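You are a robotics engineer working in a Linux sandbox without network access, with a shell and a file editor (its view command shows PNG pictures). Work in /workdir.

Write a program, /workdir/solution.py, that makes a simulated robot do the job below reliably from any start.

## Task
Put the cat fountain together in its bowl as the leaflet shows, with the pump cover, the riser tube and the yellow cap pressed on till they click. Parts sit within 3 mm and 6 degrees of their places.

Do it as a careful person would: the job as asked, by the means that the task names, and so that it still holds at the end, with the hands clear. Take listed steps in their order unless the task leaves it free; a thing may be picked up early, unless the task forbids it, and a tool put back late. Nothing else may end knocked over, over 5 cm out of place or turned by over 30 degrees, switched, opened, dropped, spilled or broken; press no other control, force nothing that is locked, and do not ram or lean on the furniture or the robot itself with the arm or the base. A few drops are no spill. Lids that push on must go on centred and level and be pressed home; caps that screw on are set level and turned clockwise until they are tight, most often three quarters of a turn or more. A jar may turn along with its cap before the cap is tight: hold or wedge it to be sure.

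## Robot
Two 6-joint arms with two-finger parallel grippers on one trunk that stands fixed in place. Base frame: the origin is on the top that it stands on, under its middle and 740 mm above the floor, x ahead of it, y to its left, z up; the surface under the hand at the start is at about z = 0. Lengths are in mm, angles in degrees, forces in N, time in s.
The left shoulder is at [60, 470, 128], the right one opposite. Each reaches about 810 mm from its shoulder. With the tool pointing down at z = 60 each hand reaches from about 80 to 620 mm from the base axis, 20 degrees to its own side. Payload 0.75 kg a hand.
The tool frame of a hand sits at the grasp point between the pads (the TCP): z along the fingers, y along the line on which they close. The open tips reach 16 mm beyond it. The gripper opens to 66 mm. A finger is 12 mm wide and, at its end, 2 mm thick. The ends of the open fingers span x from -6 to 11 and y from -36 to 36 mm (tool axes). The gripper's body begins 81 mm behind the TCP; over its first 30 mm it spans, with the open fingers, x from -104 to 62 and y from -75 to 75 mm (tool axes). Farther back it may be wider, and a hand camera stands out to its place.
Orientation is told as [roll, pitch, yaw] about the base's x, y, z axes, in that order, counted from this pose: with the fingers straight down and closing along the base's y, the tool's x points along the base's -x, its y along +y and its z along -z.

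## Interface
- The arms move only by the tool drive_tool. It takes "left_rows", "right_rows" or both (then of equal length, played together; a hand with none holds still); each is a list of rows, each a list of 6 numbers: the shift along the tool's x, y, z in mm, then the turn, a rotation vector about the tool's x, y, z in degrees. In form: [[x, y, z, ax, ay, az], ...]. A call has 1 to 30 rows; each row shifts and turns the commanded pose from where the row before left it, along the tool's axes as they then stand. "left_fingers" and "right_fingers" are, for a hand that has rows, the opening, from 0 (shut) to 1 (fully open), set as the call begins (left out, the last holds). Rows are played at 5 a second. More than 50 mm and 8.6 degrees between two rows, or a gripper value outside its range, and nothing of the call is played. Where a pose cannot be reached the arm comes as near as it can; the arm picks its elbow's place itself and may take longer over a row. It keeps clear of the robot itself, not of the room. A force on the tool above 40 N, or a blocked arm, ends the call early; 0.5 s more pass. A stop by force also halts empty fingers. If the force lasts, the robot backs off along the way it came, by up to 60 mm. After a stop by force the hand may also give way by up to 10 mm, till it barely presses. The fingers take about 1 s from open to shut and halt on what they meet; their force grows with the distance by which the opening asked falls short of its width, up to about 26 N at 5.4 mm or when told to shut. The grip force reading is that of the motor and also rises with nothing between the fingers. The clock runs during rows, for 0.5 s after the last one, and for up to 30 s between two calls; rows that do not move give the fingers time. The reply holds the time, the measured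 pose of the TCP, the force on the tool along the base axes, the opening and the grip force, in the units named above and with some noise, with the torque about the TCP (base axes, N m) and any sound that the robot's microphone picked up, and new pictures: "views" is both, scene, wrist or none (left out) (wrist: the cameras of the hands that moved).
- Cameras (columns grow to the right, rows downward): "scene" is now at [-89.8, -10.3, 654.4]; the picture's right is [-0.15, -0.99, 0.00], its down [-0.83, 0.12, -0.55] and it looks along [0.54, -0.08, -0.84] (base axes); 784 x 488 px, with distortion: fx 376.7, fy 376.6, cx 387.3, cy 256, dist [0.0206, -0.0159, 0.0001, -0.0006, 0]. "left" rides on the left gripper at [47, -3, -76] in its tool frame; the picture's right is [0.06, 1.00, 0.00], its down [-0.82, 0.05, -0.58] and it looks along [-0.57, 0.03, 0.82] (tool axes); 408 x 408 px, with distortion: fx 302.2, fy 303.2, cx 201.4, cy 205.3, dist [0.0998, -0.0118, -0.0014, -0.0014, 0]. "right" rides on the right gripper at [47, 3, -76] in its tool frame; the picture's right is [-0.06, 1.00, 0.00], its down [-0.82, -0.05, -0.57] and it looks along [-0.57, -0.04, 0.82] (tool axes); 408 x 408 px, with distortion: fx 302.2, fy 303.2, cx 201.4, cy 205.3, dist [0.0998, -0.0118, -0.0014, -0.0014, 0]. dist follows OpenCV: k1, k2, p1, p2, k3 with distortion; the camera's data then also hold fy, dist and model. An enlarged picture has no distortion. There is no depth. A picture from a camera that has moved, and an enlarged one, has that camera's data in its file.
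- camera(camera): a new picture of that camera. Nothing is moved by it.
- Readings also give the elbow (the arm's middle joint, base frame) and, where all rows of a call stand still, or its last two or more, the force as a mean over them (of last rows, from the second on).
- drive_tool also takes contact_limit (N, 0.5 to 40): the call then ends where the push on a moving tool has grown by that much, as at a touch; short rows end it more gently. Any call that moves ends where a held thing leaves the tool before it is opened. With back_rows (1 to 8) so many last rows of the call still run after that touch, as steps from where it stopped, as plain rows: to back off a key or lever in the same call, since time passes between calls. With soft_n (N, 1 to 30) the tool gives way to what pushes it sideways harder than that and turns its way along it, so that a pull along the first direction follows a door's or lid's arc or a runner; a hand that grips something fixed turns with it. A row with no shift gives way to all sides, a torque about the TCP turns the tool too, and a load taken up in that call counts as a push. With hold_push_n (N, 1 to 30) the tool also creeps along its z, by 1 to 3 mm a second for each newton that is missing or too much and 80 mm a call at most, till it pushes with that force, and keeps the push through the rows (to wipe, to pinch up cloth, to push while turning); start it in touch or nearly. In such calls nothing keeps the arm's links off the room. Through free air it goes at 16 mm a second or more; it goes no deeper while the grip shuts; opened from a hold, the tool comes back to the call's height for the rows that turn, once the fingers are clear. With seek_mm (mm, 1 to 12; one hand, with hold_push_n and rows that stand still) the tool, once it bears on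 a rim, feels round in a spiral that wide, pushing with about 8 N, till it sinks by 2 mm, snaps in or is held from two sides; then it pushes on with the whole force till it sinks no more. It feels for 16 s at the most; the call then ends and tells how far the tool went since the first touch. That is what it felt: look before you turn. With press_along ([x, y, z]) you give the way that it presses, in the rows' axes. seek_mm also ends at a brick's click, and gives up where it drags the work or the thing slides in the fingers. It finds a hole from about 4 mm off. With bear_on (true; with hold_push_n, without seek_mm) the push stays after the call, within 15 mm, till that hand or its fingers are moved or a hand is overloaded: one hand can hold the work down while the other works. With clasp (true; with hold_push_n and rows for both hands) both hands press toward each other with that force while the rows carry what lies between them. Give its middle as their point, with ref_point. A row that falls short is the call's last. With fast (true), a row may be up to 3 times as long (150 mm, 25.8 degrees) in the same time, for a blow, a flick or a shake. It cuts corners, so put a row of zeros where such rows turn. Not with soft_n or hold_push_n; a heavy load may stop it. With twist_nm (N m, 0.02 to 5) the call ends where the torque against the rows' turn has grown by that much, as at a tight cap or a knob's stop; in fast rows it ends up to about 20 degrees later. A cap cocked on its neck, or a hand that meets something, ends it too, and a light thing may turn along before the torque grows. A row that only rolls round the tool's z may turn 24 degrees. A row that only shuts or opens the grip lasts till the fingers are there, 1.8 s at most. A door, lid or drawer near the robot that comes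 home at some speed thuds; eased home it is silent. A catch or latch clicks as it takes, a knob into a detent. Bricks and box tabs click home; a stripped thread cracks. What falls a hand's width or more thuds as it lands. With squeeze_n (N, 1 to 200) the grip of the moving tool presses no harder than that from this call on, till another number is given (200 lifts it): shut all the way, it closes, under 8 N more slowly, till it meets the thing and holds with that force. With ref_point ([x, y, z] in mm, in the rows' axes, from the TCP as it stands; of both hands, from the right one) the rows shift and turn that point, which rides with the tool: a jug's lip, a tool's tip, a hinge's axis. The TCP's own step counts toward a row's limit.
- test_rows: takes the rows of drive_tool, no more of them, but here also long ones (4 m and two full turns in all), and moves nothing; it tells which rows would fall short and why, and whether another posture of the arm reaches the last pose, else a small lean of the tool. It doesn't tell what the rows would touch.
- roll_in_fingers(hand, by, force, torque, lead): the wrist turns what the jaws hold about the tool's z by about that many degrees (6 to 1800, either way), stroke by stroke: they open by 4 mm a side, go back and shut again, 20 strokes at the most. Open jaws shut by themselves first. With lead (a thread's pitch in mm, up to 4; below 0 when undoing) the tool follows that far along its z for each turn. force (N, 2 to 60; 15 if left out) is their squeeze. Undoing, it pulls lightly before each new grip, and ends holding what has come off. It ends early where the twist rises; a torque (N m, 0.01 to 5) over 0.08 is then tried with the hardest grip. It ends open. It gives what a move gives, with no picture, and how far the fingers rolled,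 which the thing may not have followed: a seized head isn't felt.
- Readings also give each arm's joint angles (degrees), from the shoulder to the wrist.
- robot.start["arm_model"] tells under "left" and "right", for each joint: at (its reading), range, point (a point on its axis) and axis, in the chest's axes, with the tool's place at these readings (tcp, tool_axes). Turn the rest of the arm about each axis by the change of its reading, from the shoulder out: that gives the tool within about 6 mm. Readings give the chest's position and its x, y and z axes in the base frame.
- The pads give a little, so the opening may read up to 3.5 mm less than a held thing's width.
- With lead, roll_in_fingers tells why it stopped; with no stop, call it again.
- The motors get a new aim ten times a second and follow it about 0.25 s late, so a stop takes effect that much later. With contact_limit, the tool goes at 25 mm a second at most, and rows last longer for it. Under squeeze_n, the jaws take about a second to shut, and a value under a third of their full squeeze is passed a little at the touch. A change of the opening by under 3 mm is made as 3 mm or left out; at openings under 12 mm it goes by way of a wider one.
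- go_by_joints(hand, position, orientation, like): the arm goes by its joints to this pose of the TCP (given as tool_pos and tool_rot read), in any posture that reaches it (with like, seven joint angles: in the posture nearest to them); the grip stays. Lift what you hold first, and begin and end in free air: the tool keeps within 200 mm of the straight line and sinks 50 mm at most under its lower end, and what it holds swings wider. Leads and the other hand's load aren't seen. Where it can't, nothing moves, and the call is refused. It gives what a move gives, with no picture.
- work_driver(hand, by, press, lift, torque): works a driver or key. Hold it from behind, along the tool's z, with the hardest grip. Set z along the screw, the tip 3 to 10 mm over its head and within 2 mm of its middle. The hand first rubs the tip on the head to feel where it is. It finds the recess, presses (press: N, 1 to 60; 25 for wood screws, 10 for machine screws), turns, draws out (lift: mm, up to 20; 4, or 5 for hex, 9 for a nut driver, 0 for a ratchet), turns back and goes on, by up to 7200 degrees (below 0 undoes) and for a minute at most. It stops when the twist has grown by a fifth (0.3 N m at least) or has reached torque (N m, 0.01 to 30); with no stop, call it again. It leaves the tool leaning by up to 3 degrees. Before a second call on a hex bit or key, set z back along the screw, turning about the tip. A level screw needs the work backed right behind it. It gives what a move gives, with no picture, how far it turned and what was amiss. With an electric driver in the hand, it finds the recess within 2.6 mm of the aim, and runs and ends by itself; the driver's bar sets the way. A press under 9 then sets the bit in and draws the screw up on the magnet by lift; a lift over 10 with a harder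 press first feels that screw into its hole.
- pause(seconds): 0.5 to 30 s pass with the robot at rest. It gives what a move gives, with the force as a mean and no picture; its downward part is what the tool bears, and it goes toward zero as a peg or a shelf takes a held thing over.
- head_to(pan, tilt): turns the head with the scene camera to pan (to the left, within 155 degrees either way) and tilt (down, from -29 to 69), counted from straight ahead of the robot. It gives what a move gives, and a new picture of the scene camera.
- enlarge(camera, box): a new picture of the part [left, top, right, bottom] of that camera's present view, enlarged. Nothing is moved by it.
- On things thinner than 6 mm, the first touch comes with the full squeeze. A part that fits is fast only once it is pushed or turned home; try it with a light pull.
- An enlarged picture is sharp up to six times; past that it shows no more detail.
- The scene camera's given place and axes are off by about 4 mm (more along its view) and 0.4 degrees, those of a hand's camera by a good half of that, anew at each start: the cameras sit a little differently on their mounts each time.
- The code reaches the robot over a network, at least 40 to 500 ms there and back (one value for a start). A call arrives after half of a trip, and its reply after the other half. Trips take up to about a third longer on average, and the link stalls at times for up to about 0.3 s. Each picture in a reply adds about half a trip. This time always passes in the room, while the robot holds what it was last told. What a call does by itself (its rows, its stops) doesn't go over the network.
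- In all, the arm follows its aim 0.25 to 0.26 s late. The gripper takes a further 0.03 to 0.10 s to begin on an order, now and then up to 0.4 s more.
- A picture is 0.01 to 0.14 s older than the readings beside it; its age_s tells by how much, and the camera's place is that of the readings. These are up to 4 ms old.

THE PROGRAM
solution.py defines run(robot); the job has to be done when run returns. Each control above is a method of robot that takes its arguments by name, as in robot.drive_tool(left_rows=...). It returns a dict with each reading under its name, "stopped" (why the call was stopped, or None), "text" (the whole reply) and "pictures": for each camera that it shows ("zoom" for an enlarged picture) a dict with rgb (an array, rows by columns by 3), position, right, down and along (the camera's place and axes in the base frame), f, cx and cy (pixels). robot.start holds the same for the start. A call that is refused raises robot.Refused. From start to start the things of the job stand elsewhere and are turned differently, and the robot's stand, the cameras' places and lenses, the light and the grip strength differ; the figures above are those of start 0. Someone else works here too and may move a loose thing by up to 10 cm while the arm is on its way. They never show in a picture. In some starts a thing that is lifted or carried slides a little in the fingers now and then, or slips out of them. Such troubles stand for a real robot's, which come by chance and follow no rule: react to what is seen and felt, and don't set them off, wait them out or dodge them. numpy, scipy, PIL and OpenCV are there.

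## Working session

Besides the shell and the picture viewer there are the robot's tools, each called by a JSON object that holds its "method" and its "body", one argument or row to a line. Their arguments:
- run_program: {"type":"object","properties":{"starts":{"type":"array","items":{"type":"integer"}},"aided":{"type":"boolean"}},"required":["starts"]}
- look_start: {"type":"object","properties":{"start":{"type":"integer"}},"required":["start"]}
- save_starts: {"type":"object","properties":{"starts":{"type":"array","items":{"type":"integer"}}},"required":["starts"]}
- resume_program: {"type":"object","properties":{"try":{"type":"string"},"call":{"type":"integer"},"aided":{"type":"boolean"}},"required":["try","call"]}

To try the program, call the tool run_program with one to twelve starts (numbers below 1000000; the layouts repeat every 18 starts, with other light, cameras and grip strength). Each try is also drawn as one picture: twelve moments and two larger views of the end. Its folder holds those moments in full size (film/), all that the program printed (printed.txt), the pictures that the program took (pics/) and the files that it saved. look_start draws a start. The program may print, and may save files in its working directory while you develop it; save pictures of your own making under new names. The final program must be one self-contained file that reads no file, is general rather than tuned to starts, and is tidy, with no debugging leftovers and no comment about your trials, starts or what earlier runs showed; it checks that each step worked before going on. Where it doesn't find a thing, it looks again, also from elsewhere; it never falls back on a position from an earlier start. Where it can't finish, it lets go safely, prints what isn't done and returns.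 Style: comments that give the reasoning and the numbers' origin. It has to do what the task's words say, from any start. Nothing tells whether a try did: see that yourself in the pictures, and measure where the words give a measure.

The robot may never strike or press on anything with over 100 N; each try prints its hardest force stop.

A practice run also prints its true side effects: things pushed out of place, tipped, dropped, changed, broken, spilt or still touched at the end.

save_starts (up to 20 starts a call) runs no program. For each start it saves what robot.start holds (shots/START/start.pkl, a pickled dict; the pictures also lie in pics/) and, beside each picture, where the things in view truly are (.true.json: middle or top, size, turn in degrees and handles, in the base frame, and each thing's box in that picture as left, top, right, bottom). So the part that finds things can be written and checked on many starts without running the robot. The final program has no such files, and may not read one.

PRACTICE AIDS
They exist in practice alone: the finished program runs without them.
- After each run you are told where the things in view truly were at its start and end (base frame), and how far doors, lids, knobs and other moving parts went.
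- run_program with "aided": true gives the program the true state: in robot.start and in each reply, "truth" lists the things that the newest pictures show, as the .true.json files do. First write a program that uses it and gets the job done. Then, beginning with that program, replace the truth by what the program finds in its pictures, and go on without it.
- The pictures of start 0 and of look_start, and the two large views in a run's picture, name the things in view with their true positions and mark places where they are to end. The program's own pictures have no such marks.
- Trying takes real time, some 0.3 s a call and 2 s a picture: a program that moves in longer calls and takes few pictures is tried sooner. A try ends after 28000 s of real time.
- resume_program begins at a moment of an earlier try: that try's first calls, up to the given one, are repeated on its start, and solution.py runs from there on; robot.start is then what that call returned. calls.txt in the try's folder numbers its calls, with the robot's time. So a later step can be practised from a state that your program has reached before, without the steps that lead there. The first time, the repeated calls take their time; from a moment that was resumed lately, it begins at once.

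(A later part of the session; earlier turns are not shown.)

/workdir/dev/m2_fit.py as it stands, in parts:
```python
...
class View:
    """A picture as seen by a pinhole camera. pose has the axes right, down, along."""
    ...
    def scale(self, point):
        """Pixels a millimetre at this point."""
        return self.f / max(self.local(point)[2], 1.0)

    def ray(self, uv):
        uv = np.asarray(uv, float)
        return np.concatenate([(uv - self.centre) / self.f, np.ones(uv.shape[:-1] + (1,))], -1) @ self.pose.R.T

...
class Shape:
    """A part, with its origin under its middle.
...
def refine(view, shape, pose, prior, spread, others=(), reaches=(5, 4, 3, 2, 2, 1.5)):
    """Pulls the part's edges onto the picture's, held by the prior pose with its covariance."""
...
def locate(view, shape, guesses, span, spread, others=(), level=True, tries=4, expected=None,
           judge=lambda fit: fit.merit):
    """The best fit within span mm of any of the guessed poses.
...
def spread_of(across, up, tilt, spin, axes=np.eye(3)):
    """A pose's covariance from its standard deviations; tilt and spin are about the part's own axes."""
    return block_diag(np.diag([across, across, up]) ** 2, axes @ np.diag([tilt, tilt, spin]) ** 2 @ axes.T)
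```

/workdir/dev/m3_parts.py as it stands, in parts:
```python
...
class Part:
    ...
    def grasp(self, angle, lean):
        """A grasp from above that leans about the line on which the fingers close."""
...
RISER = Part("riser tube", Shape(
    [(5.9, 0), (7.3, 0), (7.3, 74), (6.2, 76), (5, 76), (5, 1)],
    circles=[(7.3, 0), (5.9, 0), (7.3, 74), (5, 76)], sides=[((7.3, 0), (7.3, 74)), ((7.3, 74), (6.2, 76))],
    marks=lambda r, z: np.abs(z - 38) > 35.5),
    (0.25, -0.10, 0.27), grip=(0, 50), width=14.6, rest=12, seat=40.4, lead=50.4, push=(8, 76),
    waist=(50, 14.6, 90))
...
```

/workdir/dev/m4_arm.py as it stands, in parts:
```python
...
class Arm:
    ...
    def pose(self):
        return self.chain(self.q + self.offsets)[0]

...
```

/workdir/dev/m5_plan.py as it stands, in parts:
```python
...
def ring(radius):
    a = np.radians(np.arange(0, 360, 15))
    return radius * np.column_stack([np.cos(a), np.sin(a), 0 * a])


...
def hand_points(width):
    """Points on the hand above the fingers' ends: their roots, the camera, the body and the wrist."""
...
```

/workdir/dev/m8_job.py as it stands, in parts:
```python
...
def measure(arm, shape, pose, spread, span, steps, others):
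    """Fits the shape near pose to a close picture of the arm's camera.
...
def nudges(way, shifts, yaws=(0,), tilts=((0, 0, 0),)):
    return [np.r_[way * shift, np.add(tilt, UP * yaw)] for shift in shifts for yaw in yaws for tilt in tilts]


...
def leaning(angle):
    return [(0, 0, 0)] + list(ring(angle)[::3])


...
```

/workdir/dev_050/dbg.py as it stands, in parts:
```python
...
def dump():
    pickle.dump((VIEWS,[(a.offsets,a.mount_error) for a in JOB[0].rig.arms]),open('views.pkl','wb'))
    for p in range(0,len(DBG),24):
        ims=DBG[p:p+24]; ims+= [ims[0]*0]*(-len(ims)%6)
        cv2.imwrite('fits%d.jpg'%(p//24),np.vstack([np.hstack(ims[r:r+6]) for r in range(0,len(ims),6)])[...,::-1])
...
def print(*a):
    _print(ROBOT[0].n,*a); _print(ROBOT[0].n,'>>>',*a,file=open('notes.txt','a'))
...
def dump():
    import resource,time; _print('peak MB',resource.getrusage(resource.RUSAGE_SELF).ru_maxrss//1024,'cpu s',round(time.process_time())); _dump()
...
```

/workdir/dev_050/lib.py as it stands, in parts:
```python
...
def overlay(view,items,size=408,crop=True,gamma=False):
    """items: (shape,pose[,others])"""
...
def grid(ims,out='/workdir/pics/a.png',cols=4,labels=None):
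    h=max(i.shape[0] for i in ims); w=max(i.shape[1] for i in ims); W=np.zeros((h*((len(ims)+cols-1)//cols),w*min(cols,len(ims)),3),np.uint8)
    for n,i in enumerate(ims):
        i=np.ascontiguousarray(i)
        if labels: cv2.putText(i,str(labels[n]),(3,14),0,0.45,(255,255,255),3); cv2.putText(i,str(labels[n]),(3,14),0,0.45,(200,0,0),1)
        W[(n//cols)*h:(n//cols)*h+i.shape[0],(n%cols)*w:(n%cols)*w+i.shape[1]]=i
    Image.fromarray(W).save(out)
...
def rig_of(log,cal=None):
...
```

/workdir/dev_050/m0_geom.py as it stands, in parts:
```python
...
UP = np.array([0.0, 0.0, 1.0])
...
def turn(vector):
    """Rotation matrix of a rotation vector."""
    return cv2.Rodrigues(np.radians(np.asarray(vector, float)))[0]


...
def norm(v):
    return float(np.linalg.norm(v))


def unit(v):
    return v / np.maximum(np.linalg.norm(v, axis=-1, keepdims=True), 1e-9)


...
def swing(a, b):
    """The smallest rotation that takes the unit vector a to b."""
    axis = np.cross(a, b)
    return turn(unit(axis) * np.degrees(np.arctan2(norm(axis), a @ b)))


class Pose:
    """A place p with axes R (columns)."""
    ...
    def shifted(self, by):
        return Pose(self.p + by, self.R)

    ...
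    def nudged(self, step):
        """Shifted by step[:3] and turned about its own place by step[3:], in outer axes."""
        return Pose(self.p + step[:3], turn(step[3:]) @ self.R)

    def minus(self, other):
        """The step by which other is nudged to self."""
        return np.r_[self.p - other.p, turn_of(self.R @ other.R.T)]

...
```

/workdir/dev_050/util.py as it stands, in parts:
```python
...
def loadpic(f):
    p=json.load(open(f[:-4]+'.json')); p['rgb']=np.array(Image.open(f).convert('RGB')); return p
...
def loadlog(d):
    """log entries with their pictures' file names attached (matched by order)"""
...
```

View /workdir/pics/a.png

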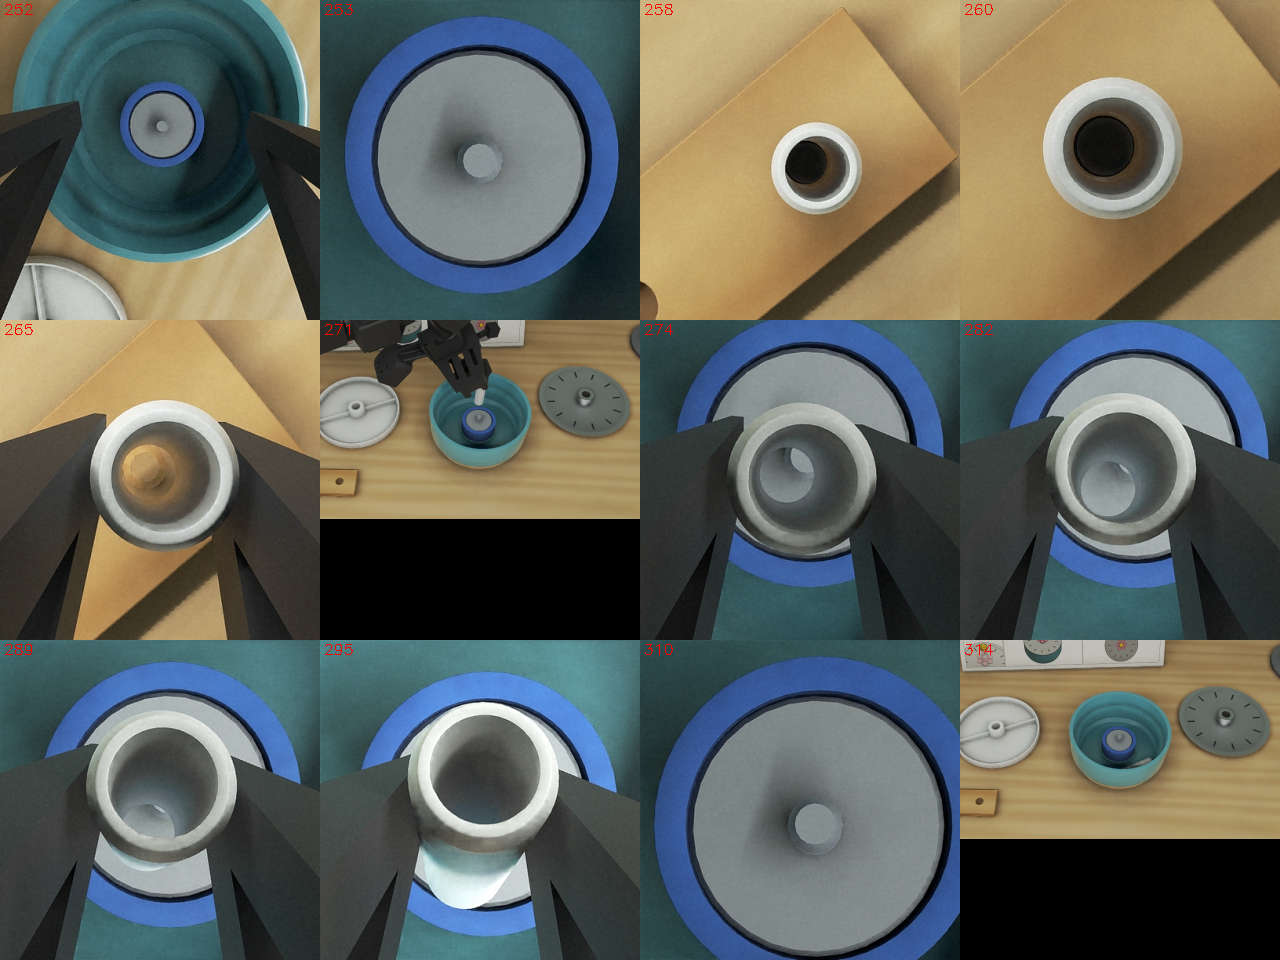

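```bash
cd /workdir/dev; cat lib.py util.py dbg.py log.py | cut -c1-220; cat ../runs/053_start82/pics/274_zoom.json | tr -d ' \n' | cut -c1-600
```

```text
import glob
for _f in sorted(glob.glob('/workdir/dev/m[0-9]_*.py')): exec(compile(open(_f).read(),_f,'exec'))
from util import *
def overlay(view,items,size=408,crop=True,gamma=False):
    """items: (shape,pose[,others])"""
    P=[view.project(it[1](visible_edges(view,it[0],it[1],it[2] if len(it)>2 else (),6*1.0)[0])) for it in items]
    al=np.concatenate(P)
    lo,hi=(np.maximum(al.min(0)-20,0),np.minimum(al.max(0)+20,view.size)) if crop and len(al) else (np.zeros(2),view.size)
    k=size/(hi-lo).max(); im=view.rgb.copy()
    if gamma: im=(255*(im/255.)**.6).astype(np.uint8)
    im[view.hidden>0]=im[view.hidden>0]*0.7+[0,0,60]
    im=cv2.warpAffine(im,np.array([[k,0,-k*lo[0]],[0,k,-k*lo[1]]]),(size,size),flags=cv2.INTER_CUBIC)
    for uv,c in zip(P,[(255,0,0),(0,255,0),(255,0,255),(0,0,255)]*5):
        for u in (uv-lo)*k: cv2.circle(im,tuple(np.round(u*16).astype(int)),16,c,-1,cv2.LINE_AA,4)
    return im
def grid(ims,out='/workdir/pics/a.png',cols=4,labels=None):
    h=max(i.shape[0] for i in ims); w=max(i.shape[1] for i in ims); W=np.zeros((h*((len(ims)+cols-1)//cols),w*min(cols,len(ims)),3),np.uint8)
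    for n,i in enumerate(ims):
        i=np.ascontiguousarray(i)
        if labels: cv2.putText(i,str(labels[n]),(3,14),0,0.45,(255,255,255),3); cv2.putText(i,str(labels[n]),(3,14),0,0.45,(200,0,0),1)
        W[(n//cols)*h:(n//cols)*h+i.shape[0],(n%cols)*w:(n%cols)*w+i.shape[1]]=i
    Image.fromarray(W).save(out)
class FakeRobot:
    def __init__(s,start): s.start=start
def rig_of(log,cal=None):
    st=dict(log[0][2]); st['pictures']={c:loadpic(p['file']) for c,p in st['pictures'].items()}
    rig=Rig(FakeRobot(st))
    for n,kw,r in log[1:]:
        if 'left_tool_pos' in r and any(h in r['pictures'] for h in ('left','right')):
            for a in rig.arms: a.take(r)
    if cal is not None:
        for a,(o,m) in zip(rig.arms,cal): a.offsets=np.array(o); a.mount_error=np.array(m); a.calibrated=True
    return rig
CAL0=[([-1.67,-0.1,-0.01,2.22,2.31,-0.69],[-0.3,-0.7,-0.18,-0.49,-0.25,0.01]),([-0.71,-0.12,-0.01,2.42,0.11,-3.13],[-0.48,-0.75,-0.6,-0.01,0.14,0.04])]
import glob,json,os,pickle,numpy as np
from PIL import Image
np.set_printoptions(suppress=True,precision=2,linewidth=200)
def loadpic(f):
    p=json.load(open(f[:-4]+'.json')); p['rgb']=np.array(Image.open(f).convert('RGB')); return p
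def rundir(n): return glob.glob(f'/workdir/runs/{n:03d}_*')[0]
def pic(n,k,cam='*'): return loadpic(glob.glob(rundir(n)+f'/pics/{k:03d}_{cam}.png')[0])
def truth(s): 
    return json.load(open(f'/workdir/shots/{s%18}/pics/000_scene.true.json'))['things']
def loadlog(d):
    """log entries with their pictures' file names attached (matched by order)"""
    if not d.startswith('/'): d='/workdir/runs/'+d
    log=pickle.load(open(d+'/log.pkl','rb'))
    files={}
    for f in sorted(glob.glob(d+'/pics/*.png'),key=lambda f:int(os.path.basename(f).split('_')[0])): files.setdefault(os.path.basename(f)[:-4].split('_')[1],[]).append(f)
    for n,kw,r in log:
        for c,P in r.get('pictures',{}).items():
            P['file']=files[c].pop(0) if files.get(c) else None
    return log
DBG=[]; ROBOT=[None]
_locate=locate
def locate(view,shape,guesses,span,spread,others=(),**kw):
    f=_locate(view,shape,guesses,span,spread,others,**kw); f.dbg=[view,shape,None,others]; return f
LAST=[]; VIEWS=[]; JOB=[]
_init=Job.__init__
def _i(s,r): _init(s,r); JOB[:]=[s]
Job.__init__=_i
import sys
def note(*a):
    mem()
    if a[0]=='near': a=({'sight_loose':'pick','check_hold':'hold'}.get(sys._getframe(2).f_code.co_name,sys._getframe(2).f_code.co_name),)+a[1:]
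    out=[]
    for k,x in enumerate(a):
        if isinstance(x,Fit):
            ref=a[k+1] if k+1<len(a) and isinstance(a[k+1],Pose) else x.pose
            out.append('%.2f/%d'%(x.share,x.count)+' d'+str(np.round(x.pose.minus(ref),1)))
            LAST=getattr(x,'dbg',None)
            if LAST:
                VIEWS.append((ROBOT[0].n,a[0],a[1] if isinstance(a[1],str) else '',LAST[0].pose.p,LAST[0].pose.R,x.pose.p,x.pose.R,x.share,[(t.part.name,t.pose.p,t.pose.R) for t in JOB[0].built] if JOB else []))
                view,shape,f,others=LAST; im=view.rgb.copy(); im[view.hidden>0]=im[view.hidden>0]*0.7+[0,0,60]
                for u in view.project(x.pose(visible_edges(view,shape,x.pose,others,7.)[0])): cv2.circle(im,tuple(np.round(u*16).astype(int)),18,(255,0,0),-1,cv2.LINE_AA,4)
                im=cv2.resize(im,(300,300),interpolation=cv2.INTER_AREA); t='%d %s %.2f'%(ROBOT[0].n,a[0],x.share)
                cv2.putText(im,t,(3,14),0,0.5,(255,255,255),3); cv2.putText(im,t,(3,14),0,0.5,(200,0,0),1); DBG.append(im)
        elif isinstance(x,Pose): pass
        elif isinstance(x,np.ndarray): out.append(str(np.round(x,1)))
        else: out.append(str(x))
    open('notes.txt','a').write('%d %s\n'%(ROBOT[0].n,' '.join(' '.join(out).split())))
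def dump():
    pickle.dump((VIEWS,[(a.offsets,a.mount_error) for a in JOB[0].rig.arms]),open('views.pkl','wb'))
    for p in range(0,len(DBG),24):
        ims=DBG[p:p+24]; ims+= [ims[0]*0]*(-len(ims)%6)
        cv2.imwrite('fits%d.jpg'%(p//24),np.vstack([np.hstack(ims[r:r+6]) for r in range(0,len(ims),6)])[...,::-1])
HOLDER=Part('holder',Shape([],lines=box((-29,-22,0),(81,22,12))),(0,0,0),360)
NAMES={'fountain bowl':BOWL,'fountain pump':PUMP,'impeller':IMPELLER,'foam sleeve':SLEEVE,'filter carrier':CARRIER,'filter cartridge':CARTRIDGE,'drinking dish':DISH,'fountain flower':FLOWER,'pump cover':COVER,'riser tube
def true_things(T):
    out=[]
    for t in T:
        p=NAMES[t['name']]; c=np.array([*t['centre'][:2],t['foot_top_z'][0]]); pose=Pose(c,yawed(t['yaw']))
        if p is CARTRIDGE: pose=pose@Pose(R=yawed(90))@Pose([-38.2,0,0])
        if p is HOLDER: pose=pose@Pose([-26,0,0])
        if p is LEAFLET: pose=pose@Pose(R=yawed(90))@Pose([-96.5,0,0])
        out.append(Thing(p,pose))
    return out
_print=print
def print(*a):
    _print(ROBOT[0].n,*a); _print(ROBOT[0].n,'>>>',*a,file=open('notes.txt','a'))
_dump=dump
def dump():
    import resource,time; _print('peak MB',resource.getrusage(resource.RUSAGE_SELF).ru_maxrss//1024,'cpu s',round(time.process_time())); _dump()
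PEAK=[0]
def mem():
    import resource; m=resource.getrusage(resource.RUSAGE_SELF).ru_maxrss//1024
    if m>PEAK[0]+30: PEAK[0]=m; open('mem.txt','a').write('%d %d\n'%(ROBOT[0].n,m))
import pickle
np.set_printoptions(suppress=True,precision=2,linewidth=200)
class Log:
    def __init__(s,robot):
        s.robot=robot; s.start=robot.start; s.Refused=robot.Refused; s.log=[('start',{},s.strip(robot.start))]; s.n=0
    def strip(s,r):
        r=dict(r); r['pictures']={k:{a:b for a,b in p.items() if a!='rgb'} for k,p in r.get('pictures',{}).items()}; return r
    def __getattr__(s,name):
        def f(**kw):
            s.n+=1
            try: r=getattr(s.robot,name)(**kw)
            except s.Refused as e:
                s.log.append((name,kw,{'refused':str(e)})); raise
            s.log.append((name,kw,s.strip(r))); return r
        return f
    def save(s): pickle.dump(s.log,open('log.pkl','wb'))
{"position":[363.5,-61.4,220.3],"right":[-0.96,-0.2794,0.0134],"down":[-0.2721,0.9439,0.1869],"along":[-0.0649,0.1758,-0.9822],"f":1014.8,"cx":195.1,"cy":369.6,"age_s":0.023}
```

```bash
cd /workdir/dev; cat > y1.py <<'EOF'
from lib import *
def riser(circles,marks=lambda r, z: np.abs(z - 38) > 35.5):
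    return Shape([(5.9, 0), (7.3, 0), (7.3, 74), (6.2, 76), (5, 76), (5, 1)],circles=circles, sides=[((7.3, 0), (7.3, 74)), ((7.3, 74), (6.2, 76))],marks=marks)
old=RISER.shape
new=riser([(7.3, 0), (5.9, 0), (5,1), (7.3, 74), (6.2,76), (5, 76)])
ims=[];labs=[]
for run,n,top,rad,bot in [('053_start85',534,(212,177),98,(225,187)),('053_start82',265,(165,155),75,(148,146)),('053_start82',274,(163,155),74,(148,154)),('053_start82',282,(162,148),74,(148,169))]:
    v=View(loadpic(f'/workdir/runs/{run}/pics/{n}_zoom.png')); k=408/(400 if '85' in run else 320)
    d=7.3*v.f/(rad*k); T=v.pose.p+v.ray(np.array(top)*k)*(d-2)
    r=unit(v.ray(np.array(bot)*k)); B=v.pose.p+r*(norm(T-v.pose.p)+75)
    ax=unit(T-B); g=Pose(T-76*ax,swing(UP,ax))
    for s in (old,new):
        f=locate(v,s,[g.shifted(r*x) for x in (-3,0,3)],2,spread_of(5,4,3,.01),level=False,expected=g)
        print(run,n,round(f.share,2),f.count,f.pose.minus(g),round(f.pose.tilt,1),f.pose([0,0,76]))
        ims.append(overlay(v,[(s,f.pose)],320)); labs.append(n)
grid(ims,labels=labs)
EOF
python3 y1.py
```

```text
053_start85 534 0.58 268 [ 1.76  5.95  0.59  4.83 -1.29 -0.  ] 4.6 [148.23 138.13  92.86]
053_start85 534 0.47 236 [-0.05 -0.03  0.72  0.17  0.18  0.  ] 3.8 [148.37 138.32  93.08]
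053_start82 265 0.75 103 [ 3.29  4.8  -0.25  3.86 -2.43 -0.  ] 2.6 [252.59 226.77 112.2 ]
053_start82 265 0.46 198 [ 0.85 -0.64  0.66 -0.35 -0.45 -0.  ] 3.6 [252.78 226.9  113.03]
053_start82 274 0.66 239 [ 1.12  6.82  1.83  5.   -0.88 -0.  ] 6.3 [361.1  -60.26 144.11]
053_start82 274 0.54 198 [ 0.17  0.21  1.26 -0.18 -0.13 -0.  ] 1.1 [361.14 -60.   143.99]
053_start82 282 0.7 103 [-3.38 -2.95  1.05 -2.37  2.67 -0.  ] 1.8 [360.96 -59.84 147.72]
053_start82 282 0.53 197 [ 0.09  0.06  1.35 -0.03 -0.03 -0.  ] 3.3 [360.84 -59.93 147.93]
```

View /workdir/pics/a.png

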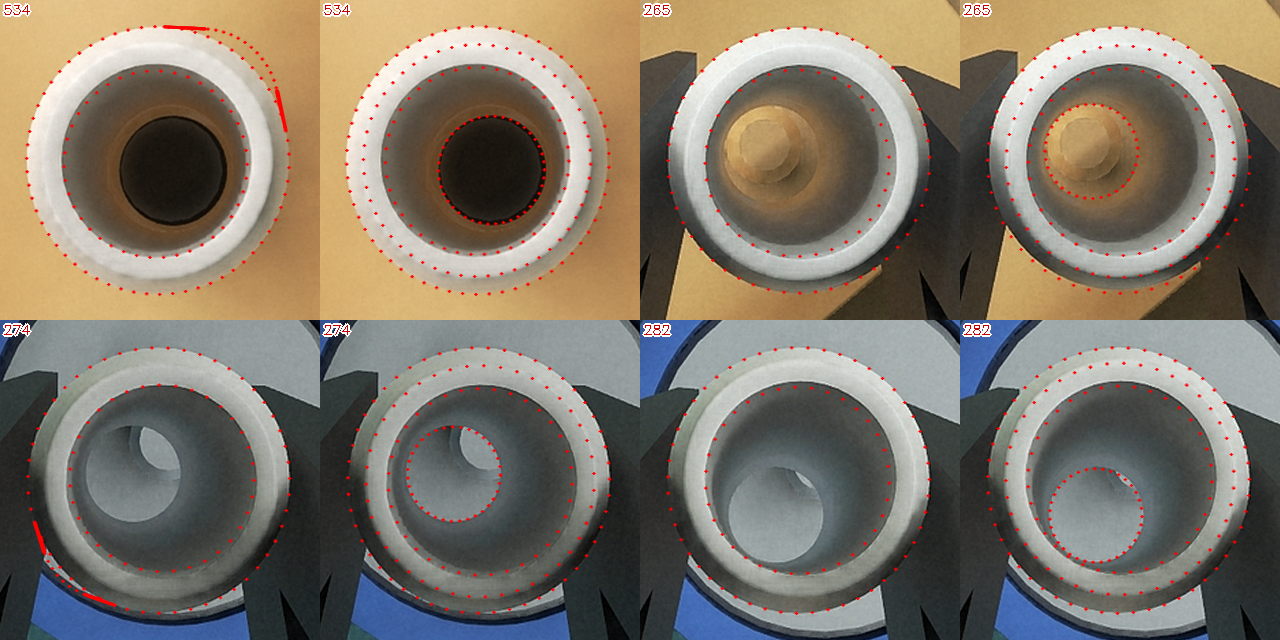

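```bash
cd /workdir/dev; cat pickfits.py | cut -c1-200 | head -30; ls -d ../runs/*/views.pkl | wc -l; ls -d ../runs/04[0-9]*/views.pkl | tr '\n' ' '
```

```text
import sys,glob,cv2,re,numpy as np
# pickfits.py rundir:call,call ... -> the overlays of those calls
out=[]
for a in sys.argv[1:]:
    d,calls=a.split(':'); d=glob.glob('/workdir/runs/'+d)[0]; T=[]
    for f in sorted(glob.glob(d+'/fits*.jpg'),key=lambda f:int(f.split('fits')[-1][:-4])):
        im=cv2.imread(f); T+=[im[r:r+300,c:c+300] for r in range(0,im.shape[0],300) for c in range(0,im.shape[1],300)]
    N=[int(l.split()[0]) for l in open(d+'/notes.txt') if re.search(r' \d\.\d\d/\d+ d',l)]
    for c in calls.split(','):
        lo,hi=map(int,c.split('-')) if '-' in c else (int(c),int(c))
        out+=[T[k] for k,n in enumerate(N) if lo<=n<=hi]
k=min(5,len(out)); out+=[out[0]*0]*(-len(out)%k)
cv2.imwrite('/workdir/pics/a.png',np.vstack([np.hstack(out[r:r+k]) for r in range(0,len(out),k)]))
62
../runs/040_start1/views.pkl ../runs/040_start2/views.pkl ../runs/040_start4/views.pkl ../runs/041_start58/views.pkl ../runs/041_start66/views.pkl ../runs/042_start61/views.pkl ../runs/042_start65/views.pkl ../runs/042_start68/views.pkl ../runs/042_start69/views.pkl ../runs/043_start69/views.pkl ../runs/044_start69/views.pkl ../runs/045_start69/views.pkl ../runs/046_start69/views.pkl ../runs/047_start1/views.pkl ../runs/047_start2/views.pkl ../runs/047_start4/views.pkl ../runs/048_start1/views.pkl ../runs/048_start2/views.pkl ../runs/049_start1/views.pkl ../runs/049_start2/views.pkl 
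```

```bash
cd /workdir/dev; cat > y2.py <<'EOF'
from lib import *
D=[]
for f in sorted(glob.glob('/workdir/runs/0[234]*/views.pkl')):
    d=os.path.dirname(f)
    if int(d.split('/')[-1][:3])<27 or int(d.split('/')[-1][:3]) in (43,44,45,46): continue
    try:
        V,cal=pickle.load(open(f,'rb')); log=loadlog(d); rig=rig_of(log,cal)
    except Exception as e: print(d,'skip',type(e)); continue
    for v in V:
        if v[2]!='riser tube' or v[1] not in ('pick','hold','inspect','sight'): continue
        n=v[0]; name,kw,r=log[n]
        if name!='enlarge' or not r['pictures']['zoom'].get('file'): continue
        arm=[a for a in rig.arms if a.hand==kw['camera']][0]
        arm.width=[l[2][arm.hand+'_gripper_width'] for l in log[:n] if 'left_tool_pos' in l[2]][-1]
        view=arm.view(loadpic(r['pictures']['zoom']['file']))
        if norm(view.pose.p-v[3])>1: continue
        pose=Pose(v[5],v[6]); ang=np.degrees(np.arccos(unit(view.pose.p-pose([0,0,76]))@pose.R[:,2]))
        D.append((d.split('/')[-1],n,v[1],view.rgb,view.hidden,view.f,view.centre,view.pose.p,view.pose.R,v[5],v[6],v[7],ang))
pickle.dump(D,open('/tmp/riser.pkl','wb'))
import collections
for k in ('pick','hold','inspect','sight'):
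    a=np.array([(x[-1],x[-2]) for x in D if x[2]==k])
    print(k,[(lo,int(((a[:,0]>=lo)&(a[:,0]<hi)).sum()),round(float(np.min(a[(a[:,0]>=lo)&(a[:,0]<hi),1],initial=1)),2)) for lo,hi in ((0,5),(5,10),(10,20),(20,30),(30,180))])
EOF
python3 y2.py
```

```text
Traceback (most recent call last):
  File "/workdir/dev/y2.py", line 15, in <module>
    view=arm.view(loadpic(r['pictures']['zoom']['file']))
  File "/workdir/dev/m4_arm.py", line 141, in view
    self.q = view.joints = self.solve(view.pose @ self.told_mount.inv())
                                                  ^^^^^^^^^^^^^^^
  File "/workdir/dev/m4_arm.py", line 123, in told_mount
    axes = Rotation.from_matrix([mount.R for mount in self.mounts]).mean().as_matrix()
           ~~~~~~~~~~~~~~~~~~~~^^^^^^^^^^^^^^^^^^^^^^^^^^^^^^^^^^^^
  File "scipy/spatial/transform/_rotation.pyx", line 1128, in scipy.spatial.transform._rotation.Rotation.from_matrix
ValueError: Expected `matrix` to have shape (3, 3) or (N, 3, 3), got (0,)
```

```bash
cd /workdir/dev; sed -i 's/    for v in V:/    if not all(a.mounts for a in rig.arms): continue\n    for v in V:/' y2.py; python3 y2.py
```

```text
pick [(0, 8, 0.55), (5, 13, 0.79), (10, 4, 0.73), (20, 26, 0.73), (30, 31, 0.36)]
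hold [(0, 3, 0.65), (5, 11, 0.43), (10, 8, 0.75), (20, 0, 1.0), (30, 56, 0.56)]
inspect [(0, 2, 0.81), (5, 6, 0.78), (10, 50, 0.73), (20, 13, 0.4), (30, 25, 0.17)]
sight [(0, 1, 0.72), (5, 4, 0.64), (10, 24, 0.52), (20, 87, 0.47), (30, 10, 0.71)]
```

```bash
cd /workdir/dev; cat > y3.py <<'EOF'
from lib import *
D=pickle.load(open('/tmp/riser.pkl','rb'))
def mk(x):
    v=View(dict(rgb=x[3],f=x[5],cx=x[6][0],cy=x[6][1],position=x[7],right=x[8][:,0],down=x[8][:,1],along=x[8][:,2])); v.hidden=x[4]; return v
def riser(ri=5,rt=6.2,zc=74,rf=5,zf=1,top=True,foot=True,ro=7.3):
    return Shape([(5.9, 0), (ro, 0), (ro, zc), (rt, 76), (ri, 76), (rf, zf)],circles=[(ro, 0), (5.9, 0), (ro, zc), (ri, 76)]+[(rt,76)]*top+[(rf,zf)]*foot, sides=[((ro, 0), (ro, zc)), ((ro, zc), (rt, 76))],marks=lambda r, z: np.abs(z - 38) > 35.5)
if __name__=='__main__':
    S=[x for x in D if x[2] in('pick','hold') and x[-2]>.5][::2]; VS=[mk(x) for x in S]; head=np.array([x[-1]<10 for x in S])
    def ev(**k):
        s=riser(**k); out=[]
        for x,v in zip(S,VS):
            p=Pose(x[9],x[10]); f=refine(v,s,p,p,spread_of(3,3,2,.01,p.R)); out.append(f.share)
        out=np.array(out); print(k,out[head].mean().round(3),out[~head].mean().round(3),flush=True)
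    ev(top=False,foot=False); ev(top=False); ev()
    for ri in (5.1,5.2,5.3): ev(ri=ri,top=False)
    for rt in (6.3,6.4,6.5,6.6): ev(ri=5.15,rt=rt)
    for zc in (73,73.5,74.5,75): ev(ri=5.15,rt=6.4,zc=zc)
EOF
python3 y3.py
```

```text
{'top': False, 'foot': False} 0.746 0.804
{'top': False} 0.706 0.802
{} 0.667 0.776
{'ri': 5.1, 'top': False} 0.733 0.794
{'ri': 5.2, 'top': False} 0.717 0.754
{'ri': 5.3, 'top': False} 0.667 0.736
{'ri': 5.15, 'rt': 6.3} 0.718 0.75
{'ri': 5.15, 'rt': 6.4} 0.673 0.737
{'ri': 5.15, 'rt': 6.5} 0.65 0.714
{'ri': 5.15, 'rt': 6.6} 0.624 0.697
{'ri': 5.15, 'rt': 6.4, 'zc': 73} 0.626 0.753
{'ri': 5.15, 'rt': 6.4, 'zc': 73.5} 0.639 0.734
{'ri': 5.15, 'rt': 6.4, 'zc': 74.5} 0.653 0.724
{'ri': 5.15, 'rt': 6.4, 'zc': 75} 0.636 0.704
```

```bash
cd /workdir/dev; cat > y4.py <<'EOF'
from y3 import *
# head-on views: fits from disturbed starts, as sight_loose and check_hold make them
rng=np.random.default_rng(0)
H=[(x[0],x[1],x[2],mk(x),Pose(x[9],x[10])) for x in D if x[-1]<11 and x[2] in ('pick','hold','inspect','sight')]
new=riser(ri=5.05,top=False); old=riser(top=False,foot=False)
for run,n,top,rad,bot in [('053_start85',531,(170,212),58,(186,204)),('053_start85',534,(212,177),98,(225,187)),('053_start82',265,(165,155),75,(148,146)),('053_start82',274,(163,155),74,(148,154)),('053_start82',282,(162,148),74,(148,169))]:
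    v=View(loadpic(f'/workdir/runs/{run}/pics/{n}_zoom.png')); k=408/(400 if '85' in run else 320)
    d=7.3*v.f/(rad*k); T=v.pose.p+v.ray(np.array(top)*k)*(d-2)
    r=unit(v.ray(np.array(bot)*k)); B=v.pose.p+r*(norm(T-v.pose.p)+75); ax=unit(T-B)
    H.append((run,n,'pick' if '85' in run else 'hold',v,Pose(T-76*ax,swing(UP,ax))))
class A: pass
def meas(v,s,pose,spread,span,steps):
    a=A(); a.look=lambda *x:v; return measure(a,s,pose,spread,span,steps,[])
if __name__=='__main__':
  for run,n,kind,v,p in H:
    if kind in('sight',): continue
    ref=locate(v,new,[p.nudged(np.r_[0,0,z,0,0,0]) for z in(-2,0,2)],2,spread_of(3,3,2,.01),level=False,expected=p); p=ref.pose
    row=[]
    for s in (old,new):
        E=[]
        for t in range(6):
            g=(p@Pose([0,0,50])).nudged(np.r_[rng.normal(0,[1,1,2]),rng.normal(0,1.2,2),0])@Pose([0,0,-50])
            if kind=='pick': f=meas(v,s,g,spread_of(5,4,.7,.01),4,[nudges(UP,(0,))])
            elif kind=='hold': f=meas(v,s,g,spread_of(2,3,2,.01),4,[nudges(-UP,(0,3,6,-3))])
            else: f=meas(v,s,g,spread_of(2,1.5,2,.01),4,[nudges(UP,(0,)),nudges(UP,(0,4,8,13,-4),[0],leaning(10))])
            E.append((f.share,norm((f.pose.p-p.p)[:2]),abs(f.pose.p[2]-p.p[2])))
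        E=np.array(E); row.append('%.2f %.1f %.1f'%(E[:,0].min(),E[:,1].max(),E[:,2].max()))
    print(run[:3],n,kind,round(np.degrees(np.arccos(unit(v.pose.p-p([0,0,76]))@p.R[:,2]))),'%.2f'%ref.share,'|',' | '.join(row))
EOF
python3 y4.py | awk '$4<9'
```

```text
029 298 pick 7 0.78 | 0.50 0.4 5.8 | 0.27 3.0 2.4
029 301 pick 7 0.74 | 0.27 3.9 3.0 | 0.22 3.1 2.7
029 329 inspect 8 0.78 | 0.30 1.1 3.5 | 0.22 5.0 4.7
032 284 pick 5 0.82 | 0.54 5.4 0.3 | 0.36 2.0 0.4
032 287 pick 6 0.75 | 0.27 2.3 2.4 | 0.23 5.2 4.1
032 284 pick 6 0.80 | 0.62 1.9 0.4 | 0.49 3.3 2.8
032 287 pick 7 0.75 | 0.36 2.4 4.2 | 0.24 1.6 2.4
032 316 inspect 8 0.76 | 0.25 2.2 5.0 | 0.26 0.7 1.2
032 405 pick 3 0.86 | 0.65 1.0 0.4 | 0.64 1.7 0.5
032 407 pick 3 0.61 | 0.32 4.9 4.9 | 0.56 1.6 0.2
032 412 hold 5 0.62 | 0.41 3.2 4.4 | 0.24 2.8 4.7
032 420 hold 4 0.47 | 0.31 2.0 3.5 | 0.41 3.9 8.2
037 254 pick 3 0.76 | 0.72 2.7 0.3 | 0.65 4.4 0.3
037 257 pick 3 0.61 | 0.31 3.2 3.1 | 0.56 2.2 0.1
037 263 hold 5 0.58 | 0.48 2.2 4.6 | 0.32 4.6 4.4
037 271 hold 5 0.59 | 0.43 3.1 6.9 | 0.30 1.9 5.6
037 290 inspect 4 0.79 | 0.55 2.5 2.5 | 0.36 1.7 0.1
037 248 pick 6 0.81 | 0.27 2.2 0.5 | 0.45 2.5 7.3
037 250 pick 7 0.77 | 0.47 2.0 6.3 | 0.35 4.5 0.7
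037 275 inspect 6 0.80 | 0.39 1.6 2.3 | 0.29 1.2 2.2
037 213 pick 6 0.82 | 0.48 6.9 6.9 | 0.34 3.0 4.4
037 215 pick 7 0.78 | 0.28 2.1 4.1 | 0.42 2.1 0.1
037 231 pick 5 0.83 | 0.35 5.0 0.6 | 0.53 2.5 1.8
037 233 pick 6 0.76 | 0.30 1.9 3.5 | 0.25 3.8 1.5
037 264 inspect 6 0.80 | 0.63 2.7 2.5 | 0.26 2.0 4.5
041 239 pick 2 0.89 | 0.63 2.6 4.4 | 0.63 3.2 0.2
041 242 pick 1 0.61 | 0.22 4.9 0.8 | 0.21 4.8 2.6
041 247 hold 5 0.52 | 0.39 4.3 6.0 | 0.43 3.5 5.4
041 255 hold 6 0.52 | 0.34 2.9 6.3 | 0.35 4.4 8.2
041 269 inspect 4 0.80 | 0.33 2.8 4.8 | 0.31 1.9 4.1
042 216 pick 5 0.82 | 0.55 4.5 0.7 | 0.35 0.5 4.8
042 218 pick 7 0.74 | 0.26 2.5 6.9 | 0.24 1.0 4.1
042 242 inspect 6 0.79 | 0.53 2.3 0.1 | 0.32 2.4 0.3
053 531 pick 3 0.87 | 0.41 3.5 8.9 | 0.61 2.2 0.6
053 534 pick 1 0.58 | 0.21 5.1 6.2 | 0.35 2.0 0.6
053 265 hold 3 0.59 | 0.29 5.5 9.5 | 0.32 1.7 4.3
053 274 hold 2 0.62 | 0.35 5.9 5.2 | 0.45 1.9 3.8
053 282 hold 4 0.60 | 0.32 4.1 5.3 | 0.26 3.9 6.3
```

```bash
cd /workdir/dev; cat > y5.py <<'EOF'
from y4 import *
import lib,sys,time
def shrunk(v,p,most):
    k=min(1,most/v.scale(p([0,0,76])))
    if k==1: return v
    n=int(408*k); k=n/408
    w=View(dict(rgb=cv2.resize(v.rgb,(n,n),interpolation=cv2.INTER_AREA),f=v.f*k,cx=(v.centre[0]+.5)*k-.5,cy=(v.centre[1]+.5)*k-.5,position=v.pose.p,right=v.pose.R[:,0],down=v.pose.R[:,1],along=v.pose.R[:,2])); w.hidden=cv2.resize(v.hidden,(n,n),interpolation=cv2.INTER_NEAREST); return w
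def about(N,pivot): return [np.r_[n[:3]+pivot-turn(n[3:])@pivot,n[3:]] for n in N]
H2=[h for h in H if h[2]!='sight']+[(x[0],x[1],x[2],mk(x),Pose(x[9],x[10])) for x in D if x[-1]>=11 and x[2] in('pick','hold','inspect') and x[-2]>.6][::8]
R=[]
for run,n,kind,v,p in H2:
    if run=='032_start': pass
    ref=locate(v,new,[p.nudged(k) for k in about(nudges(UP,(-2,0,2),(0,),leaning(1.5)+list(ring(3)[::2])),p.R@[0,0,76])],2,spread_of(3,3,2,.01),level=False,expected=p,tries=30)
    R.append((run,n,kind,v,ref.pose,ref.share,np.degrees(np.arccos(unit(v.pose.p-ref.pose([0,0,76]))@ref.pose.R[:,2]))))
def test(label,s,most=99,reaches=None,tilts=[(0,0,0)],depths=None):
    rng=np.random.default_rng(0); out={}; t0=time.time()
    keep=refine.__defaults__
    if reaches: refine.__defaults__=((),reaches)
    for run,n,kind,v,p,sh,ang in R:
        w=shrunk(v,p,most)
        for t in range(4):
            g=(p@Pose([0,0,50])).nudged(np.r_[rng.normal(0,[1,1,1.5]),rng.normal(0,1.2 if kind=='hold' else .7,2),0])@Pose([0,0,-50])
            N=about(nudges(UP,depths or ((0,-3,-6,3) if kind=='hold' else (0,)),(0,),tilts),g.R@[0,0,50])
            f=meas(w,s,g,{'pick':spread_of(5,4,.7,.01),'hold':spread_of(2,3,2,.01),'inspect':spread_of(2,1.5,2,.01)}[kind],4,[N])
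            out.setdefault((kind,ang<11),[]).append((f.share>.36 and norm((f.pose([0,0,50]if kind=='pick' else [0,0,0])-p([0,0,50]if kind=='pick' else [0,0,0]))[:2])<1,f.share))
    refine.__defaults__=keep
    print(label,' '.join('%s%d %.2f/%.2f'%(k[0][:4],k[1],*np.mean(o,0)) for k,o in sorted(out.items())),round(time.time()-t0),flush=True)
if __name__=='__main__':
    test('old      ',old); test('new      ',new); test('new 6    ',new,6); test('new 4    ',new,4)
    W=(12,9,7,5,4,3,2,2,1.5)
    test('new W    ',new,reaches=W); test('new 6 W  ',new,6,reaches=W); test('new 4 W  ',new,4,reaches=W)
    test('new 6 tilts',new,6,tilts=leaning(1.5)); test('new 6 W tilts',new,6,W,tilts=leaning(1.5))
EOF
python3 y5.py
```

```text
old       hold0 1.00/0.80 hold1 0.57/0.58 insp0 1.00/0.77 insp1 0.78/0.70 pick0 1.00/0.77 pick1 0.97/0.76 22
new       hold0 1.00/0.81 hold1 0.54/0.56 insp0 1.00/0.78 insp1 0.81/0.68 pick0 1.00/0.78 pick1 0.95/0.73 23
new 6     hold0 1.00/0.81 hold1 0.61/0.71 insp0 0.96/0.80 insp1 1.00/0.79 pick0 1.00/0.80 pick1 0.97/0.83 19
new 4     hold0 1.00/0.82 hold1 0.66/0.78 insp0 1.00/0.87 insp1 1.00/0.83 pick0 1.00/0.84 pick1 0.96/0.87 12
new W     hold0 1.00/0.84 hold1 0.62/0.61 insp0 1.00/0.79 insp1 0.97/0.78 pick0 1.00/0.79 pick1 1.00/0.77 38
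new 6 W   hold0 1.00/0.84 hold1 0.63/0.74 insp0 1.00/0.82 insp1 1.00/0.82 pick0 1.00/0.81 pick1 0.93/0.85 30
new 4 W   hold0 0.91/0.83 hold1 0.64/0.79 insp0 1.00/0.87 insp1 1.00/0.84 pick0 1.00/0.84 pick1 0.89/0.87 19
new 6 tilts hold0 0.97/0.84 hold1 0.64/0.77 insp0 1.00/0.82 insp1 1.00/0.86 pick0 1.00/0.81 pick1 0.97/0.86 25
new 6 W tilts hold0 0.97/0.84 hold1 0.66/0.75 insp0 1.00/0.82 insp1 1.00/0.85 pick0 1.00/0.81 pick1 0.92/0.87 36
```

```bash
cd /workdir/dev; cat > y6.py <<'EOF'
from y5 import *
ims=[];labs=[]
for run,n,kind,v,p,sh,ang in R:
    if kind!='hold' or ang>11: continue
    w=shrunk(v,p,6); rng=np.random.default_rng(0); E=[]
    for t in range(6):
        g=(p@Pose([0,0,50])).nudged(np.r_[rng.normal(0,[1,1,1.5]),rng.normal(0,1.2,2),0])@Pose([0,0,-50])
        f=meas(w,new,g,spread_of(2,3,2,.01),4,[about(nudges(UP,(0,-3,-6,3),(0,),leaning(1.5)),g.R@[0,0,50])])
        E.append('%.1f/%.2f'%(norm((f.pose.p-p.p)[:2]),f.share))
    print(run,n,round(ang),'%.2f'%sh,*E); ims.append(overlay(v,[(new,p)],256,gamma=True)); labs.append(run[:3]+run[9:]+' %d %.0f'%(n,ang))
grid(ims,cols=5,labels=labs)
EOF
python3 y6.py
```

```text
029_start49 306 11 0.79 0.0/0.88 0.0/0.88 0.0/0.88 0.0/0.88 0.0/0.88 0.0/0.88
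029_start49 313 11 0.78 0.0/0.78 0.1/0.77 0.1/0.77 0.1/0.77 0.1/0.77 0.1/0.77
032_start48 293 9 0.76 0.1/0.85 0.1/0.84 0.1/0.83 0.0/0.84 0.0/0.86 0.1/0.84
032_start48 301 9 0.81 0.1/0.86 0.2/0.87 0.2/0.87 0.2/0.87 0.2/0.87 0.2/0.87
032_start52 412 6 0.67 1.0/0.78 2.1/0.79 1.4/0.60 1.4/0.78 1.4/0.78 1.0/0.79
032_start52 420 5 0.62 1.9/0.58 2.4/0.49 2.1/0.61 0.1/0.83 0.2/0.81 2.0/0.61
037_start48 263 5 0.60 0.2/0.67 2.7/0.72 4.5/0.65 2.2/0.66 2.3/0.74 1.5/0.68
037_start48 271 5 0.54 0.5/0.69 2.3/0.67 0.4/0.70 0.9/0.68 0.6/0.75 1.0/0.69
037_start50 258 10 0.78 0.0/0.86 0.0/0.83 0.0/0.85 0.0/0.86 0.0/0.86 0.0/0.86
037_start50 266 10 0.81 0.0/0.85 0.0/0.84 0.0/0.84 0.0/0.86 0.0/0.84 0.0/0.84
037_start57 238 10 0.80 0.0/0.82 0.0/0.82 0.0/0.81 0.0/0.82 0.0/0.81 0.0/0.82
037_start57 245 10 0.77 0.0/0.86 0.0/0.86 0.0/0.86 0.0/0.86 0.0/0.85 0.0/0.86
041_start66 247 5 0.69 2.0/0.67 4.4/0.48 0.4/0.83 3.3/0.77 2.5/0.59 1.7/0.79
041_start66 255 6 0.52 1.7/0.65 1.6/0.76 1.5/0.66 3.9/0.66 0.8/0.66 3.0/0.69
042_start68 224 9 0.74 0.0/0.83 0.0/0.83 0.0/0.83 0.0/0.82 0.0/0.83 0.0/0.83
042_start68 232 9 0.78 0.0/0.87 0.0/0.88 0.0/0.87 0.0/0.87 0.1/0.77 0.0/0.87
053_start82 265 3 0.59 0.0/0.72 0.1/0.71 0.1/0.71 0.1/0.71 4.8/0.68 0.1/0.71
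053_start82 274 2 0.62 0.1/0.71 0.1/0.71 0.1/0.71 0.1/0.71 0.1/0.71 0.1/0.71
053_start82 282 6 0.73 3.6/0.74 3.6/0.73 3.6/0.74 2.9/0.60 1.7/0.75 3.6/0.74
```

View /workdir/pics/a.png

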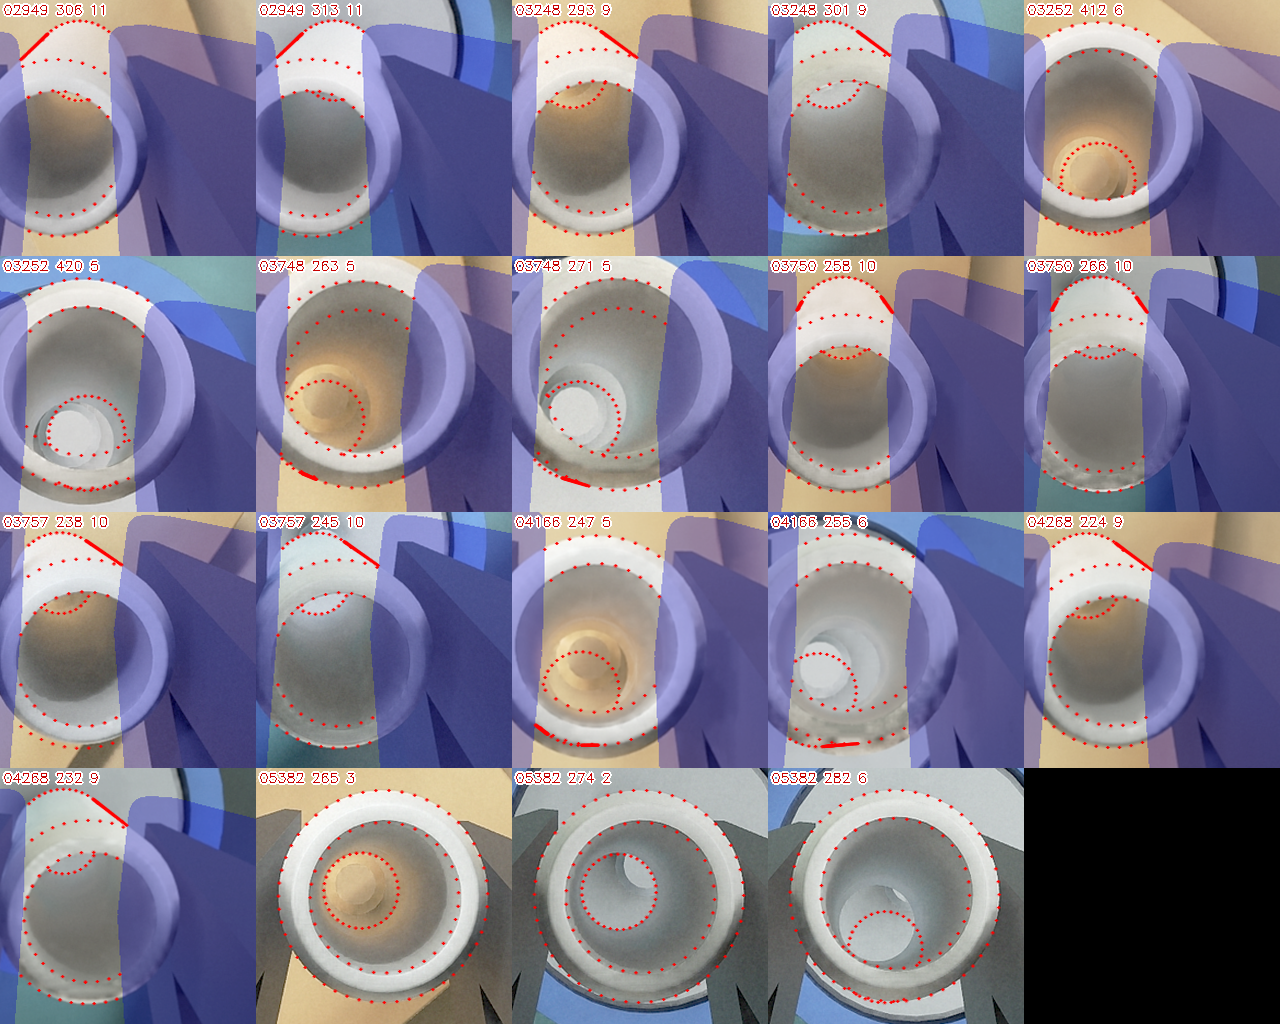

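```bash
cd /workdir/dev; cat tplan.py | cut -c1-200; cat > y7.py <<'EOF'
from lib import *
for lean in range(0,56,5):
    g=RISER.grasp(0,lean); c=g([47,0,-76]); d=c-[0,0,76]
    print(lean,round(np.degrees(np.arctan2(d[0],d[2])),1),c.round(),g(hand_points(25))[:,2].min().round())
EOF
python3 y7.py
```

```text
from lib import *
import lib,time,sys
exec(open('dbg.py').read().split('_print=print')[0]); lib.note=lambda *a:None
log=loadlog('009_start0'); rig=rig_of(log,CAL0); Job.allows=lambda s,p:True
for s in map(int,sys.argv[1:]):
    job=Job.__new__(Job); job.rig=rig; T=true_things(truth(s))
    job.built=[t for t in T if t.part is BOWL]; job.loose=[t for t in T if t.part not in (BOWL,HOLDER)]; row=[]; t0=time.time(); job.holder=job.lying(RISER)[0].pose.p
    for part,under in STEPS:
        seats=job.seats(part); rise=job.rise(part)
        plan,t=max([(job.plan(t,seats,rise),t) for t in job.lying(part)],key=lambda o:o[0].cost if o[0] else -1)
        row.append('  ---  ' if plan is None else '%s%2d c%-2d'%(plan.arm.hand[0],round(180-plan.grasp.tilt),plan.cost))
        if plan is None or plan.cost>15 and part is not RISER:
            c,f=job.relay(t,seats,rise); row[-1]+='(%.0f)'%(c)
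        job.loose.remove(t); job.built.append(Thing(part,plan.goal if plan else seats[0]))
    print('%2d'%s,' '.join(row),round(time.time()-t0),flush=True)
0 -34.0 [-44.   0. 142.] 98.0
5 -40.0 [-52.   0. 138.] 96.0
10 -46.0 [-59.   0. 133.] 93.0
15 -51.9 [-66.   0. 127.] 90.0
20 -57.7 [-72.   0. 121.] 87.0
25 -63.5 [-77.   0. 115.] 84.0
30 -69.1 [-82.   0. 107.] 80.0
35 -74.7 [-87.   0. 100.] 76.0
40 -80.1 [-91.   0.  92.] 70.0
45 -85.4 [-94.   0.  84.] 62.0
50 -90.6 [-97.   0.  75.] 53.0
55 -95.6 [-99.   0.  66.] 45.0
```

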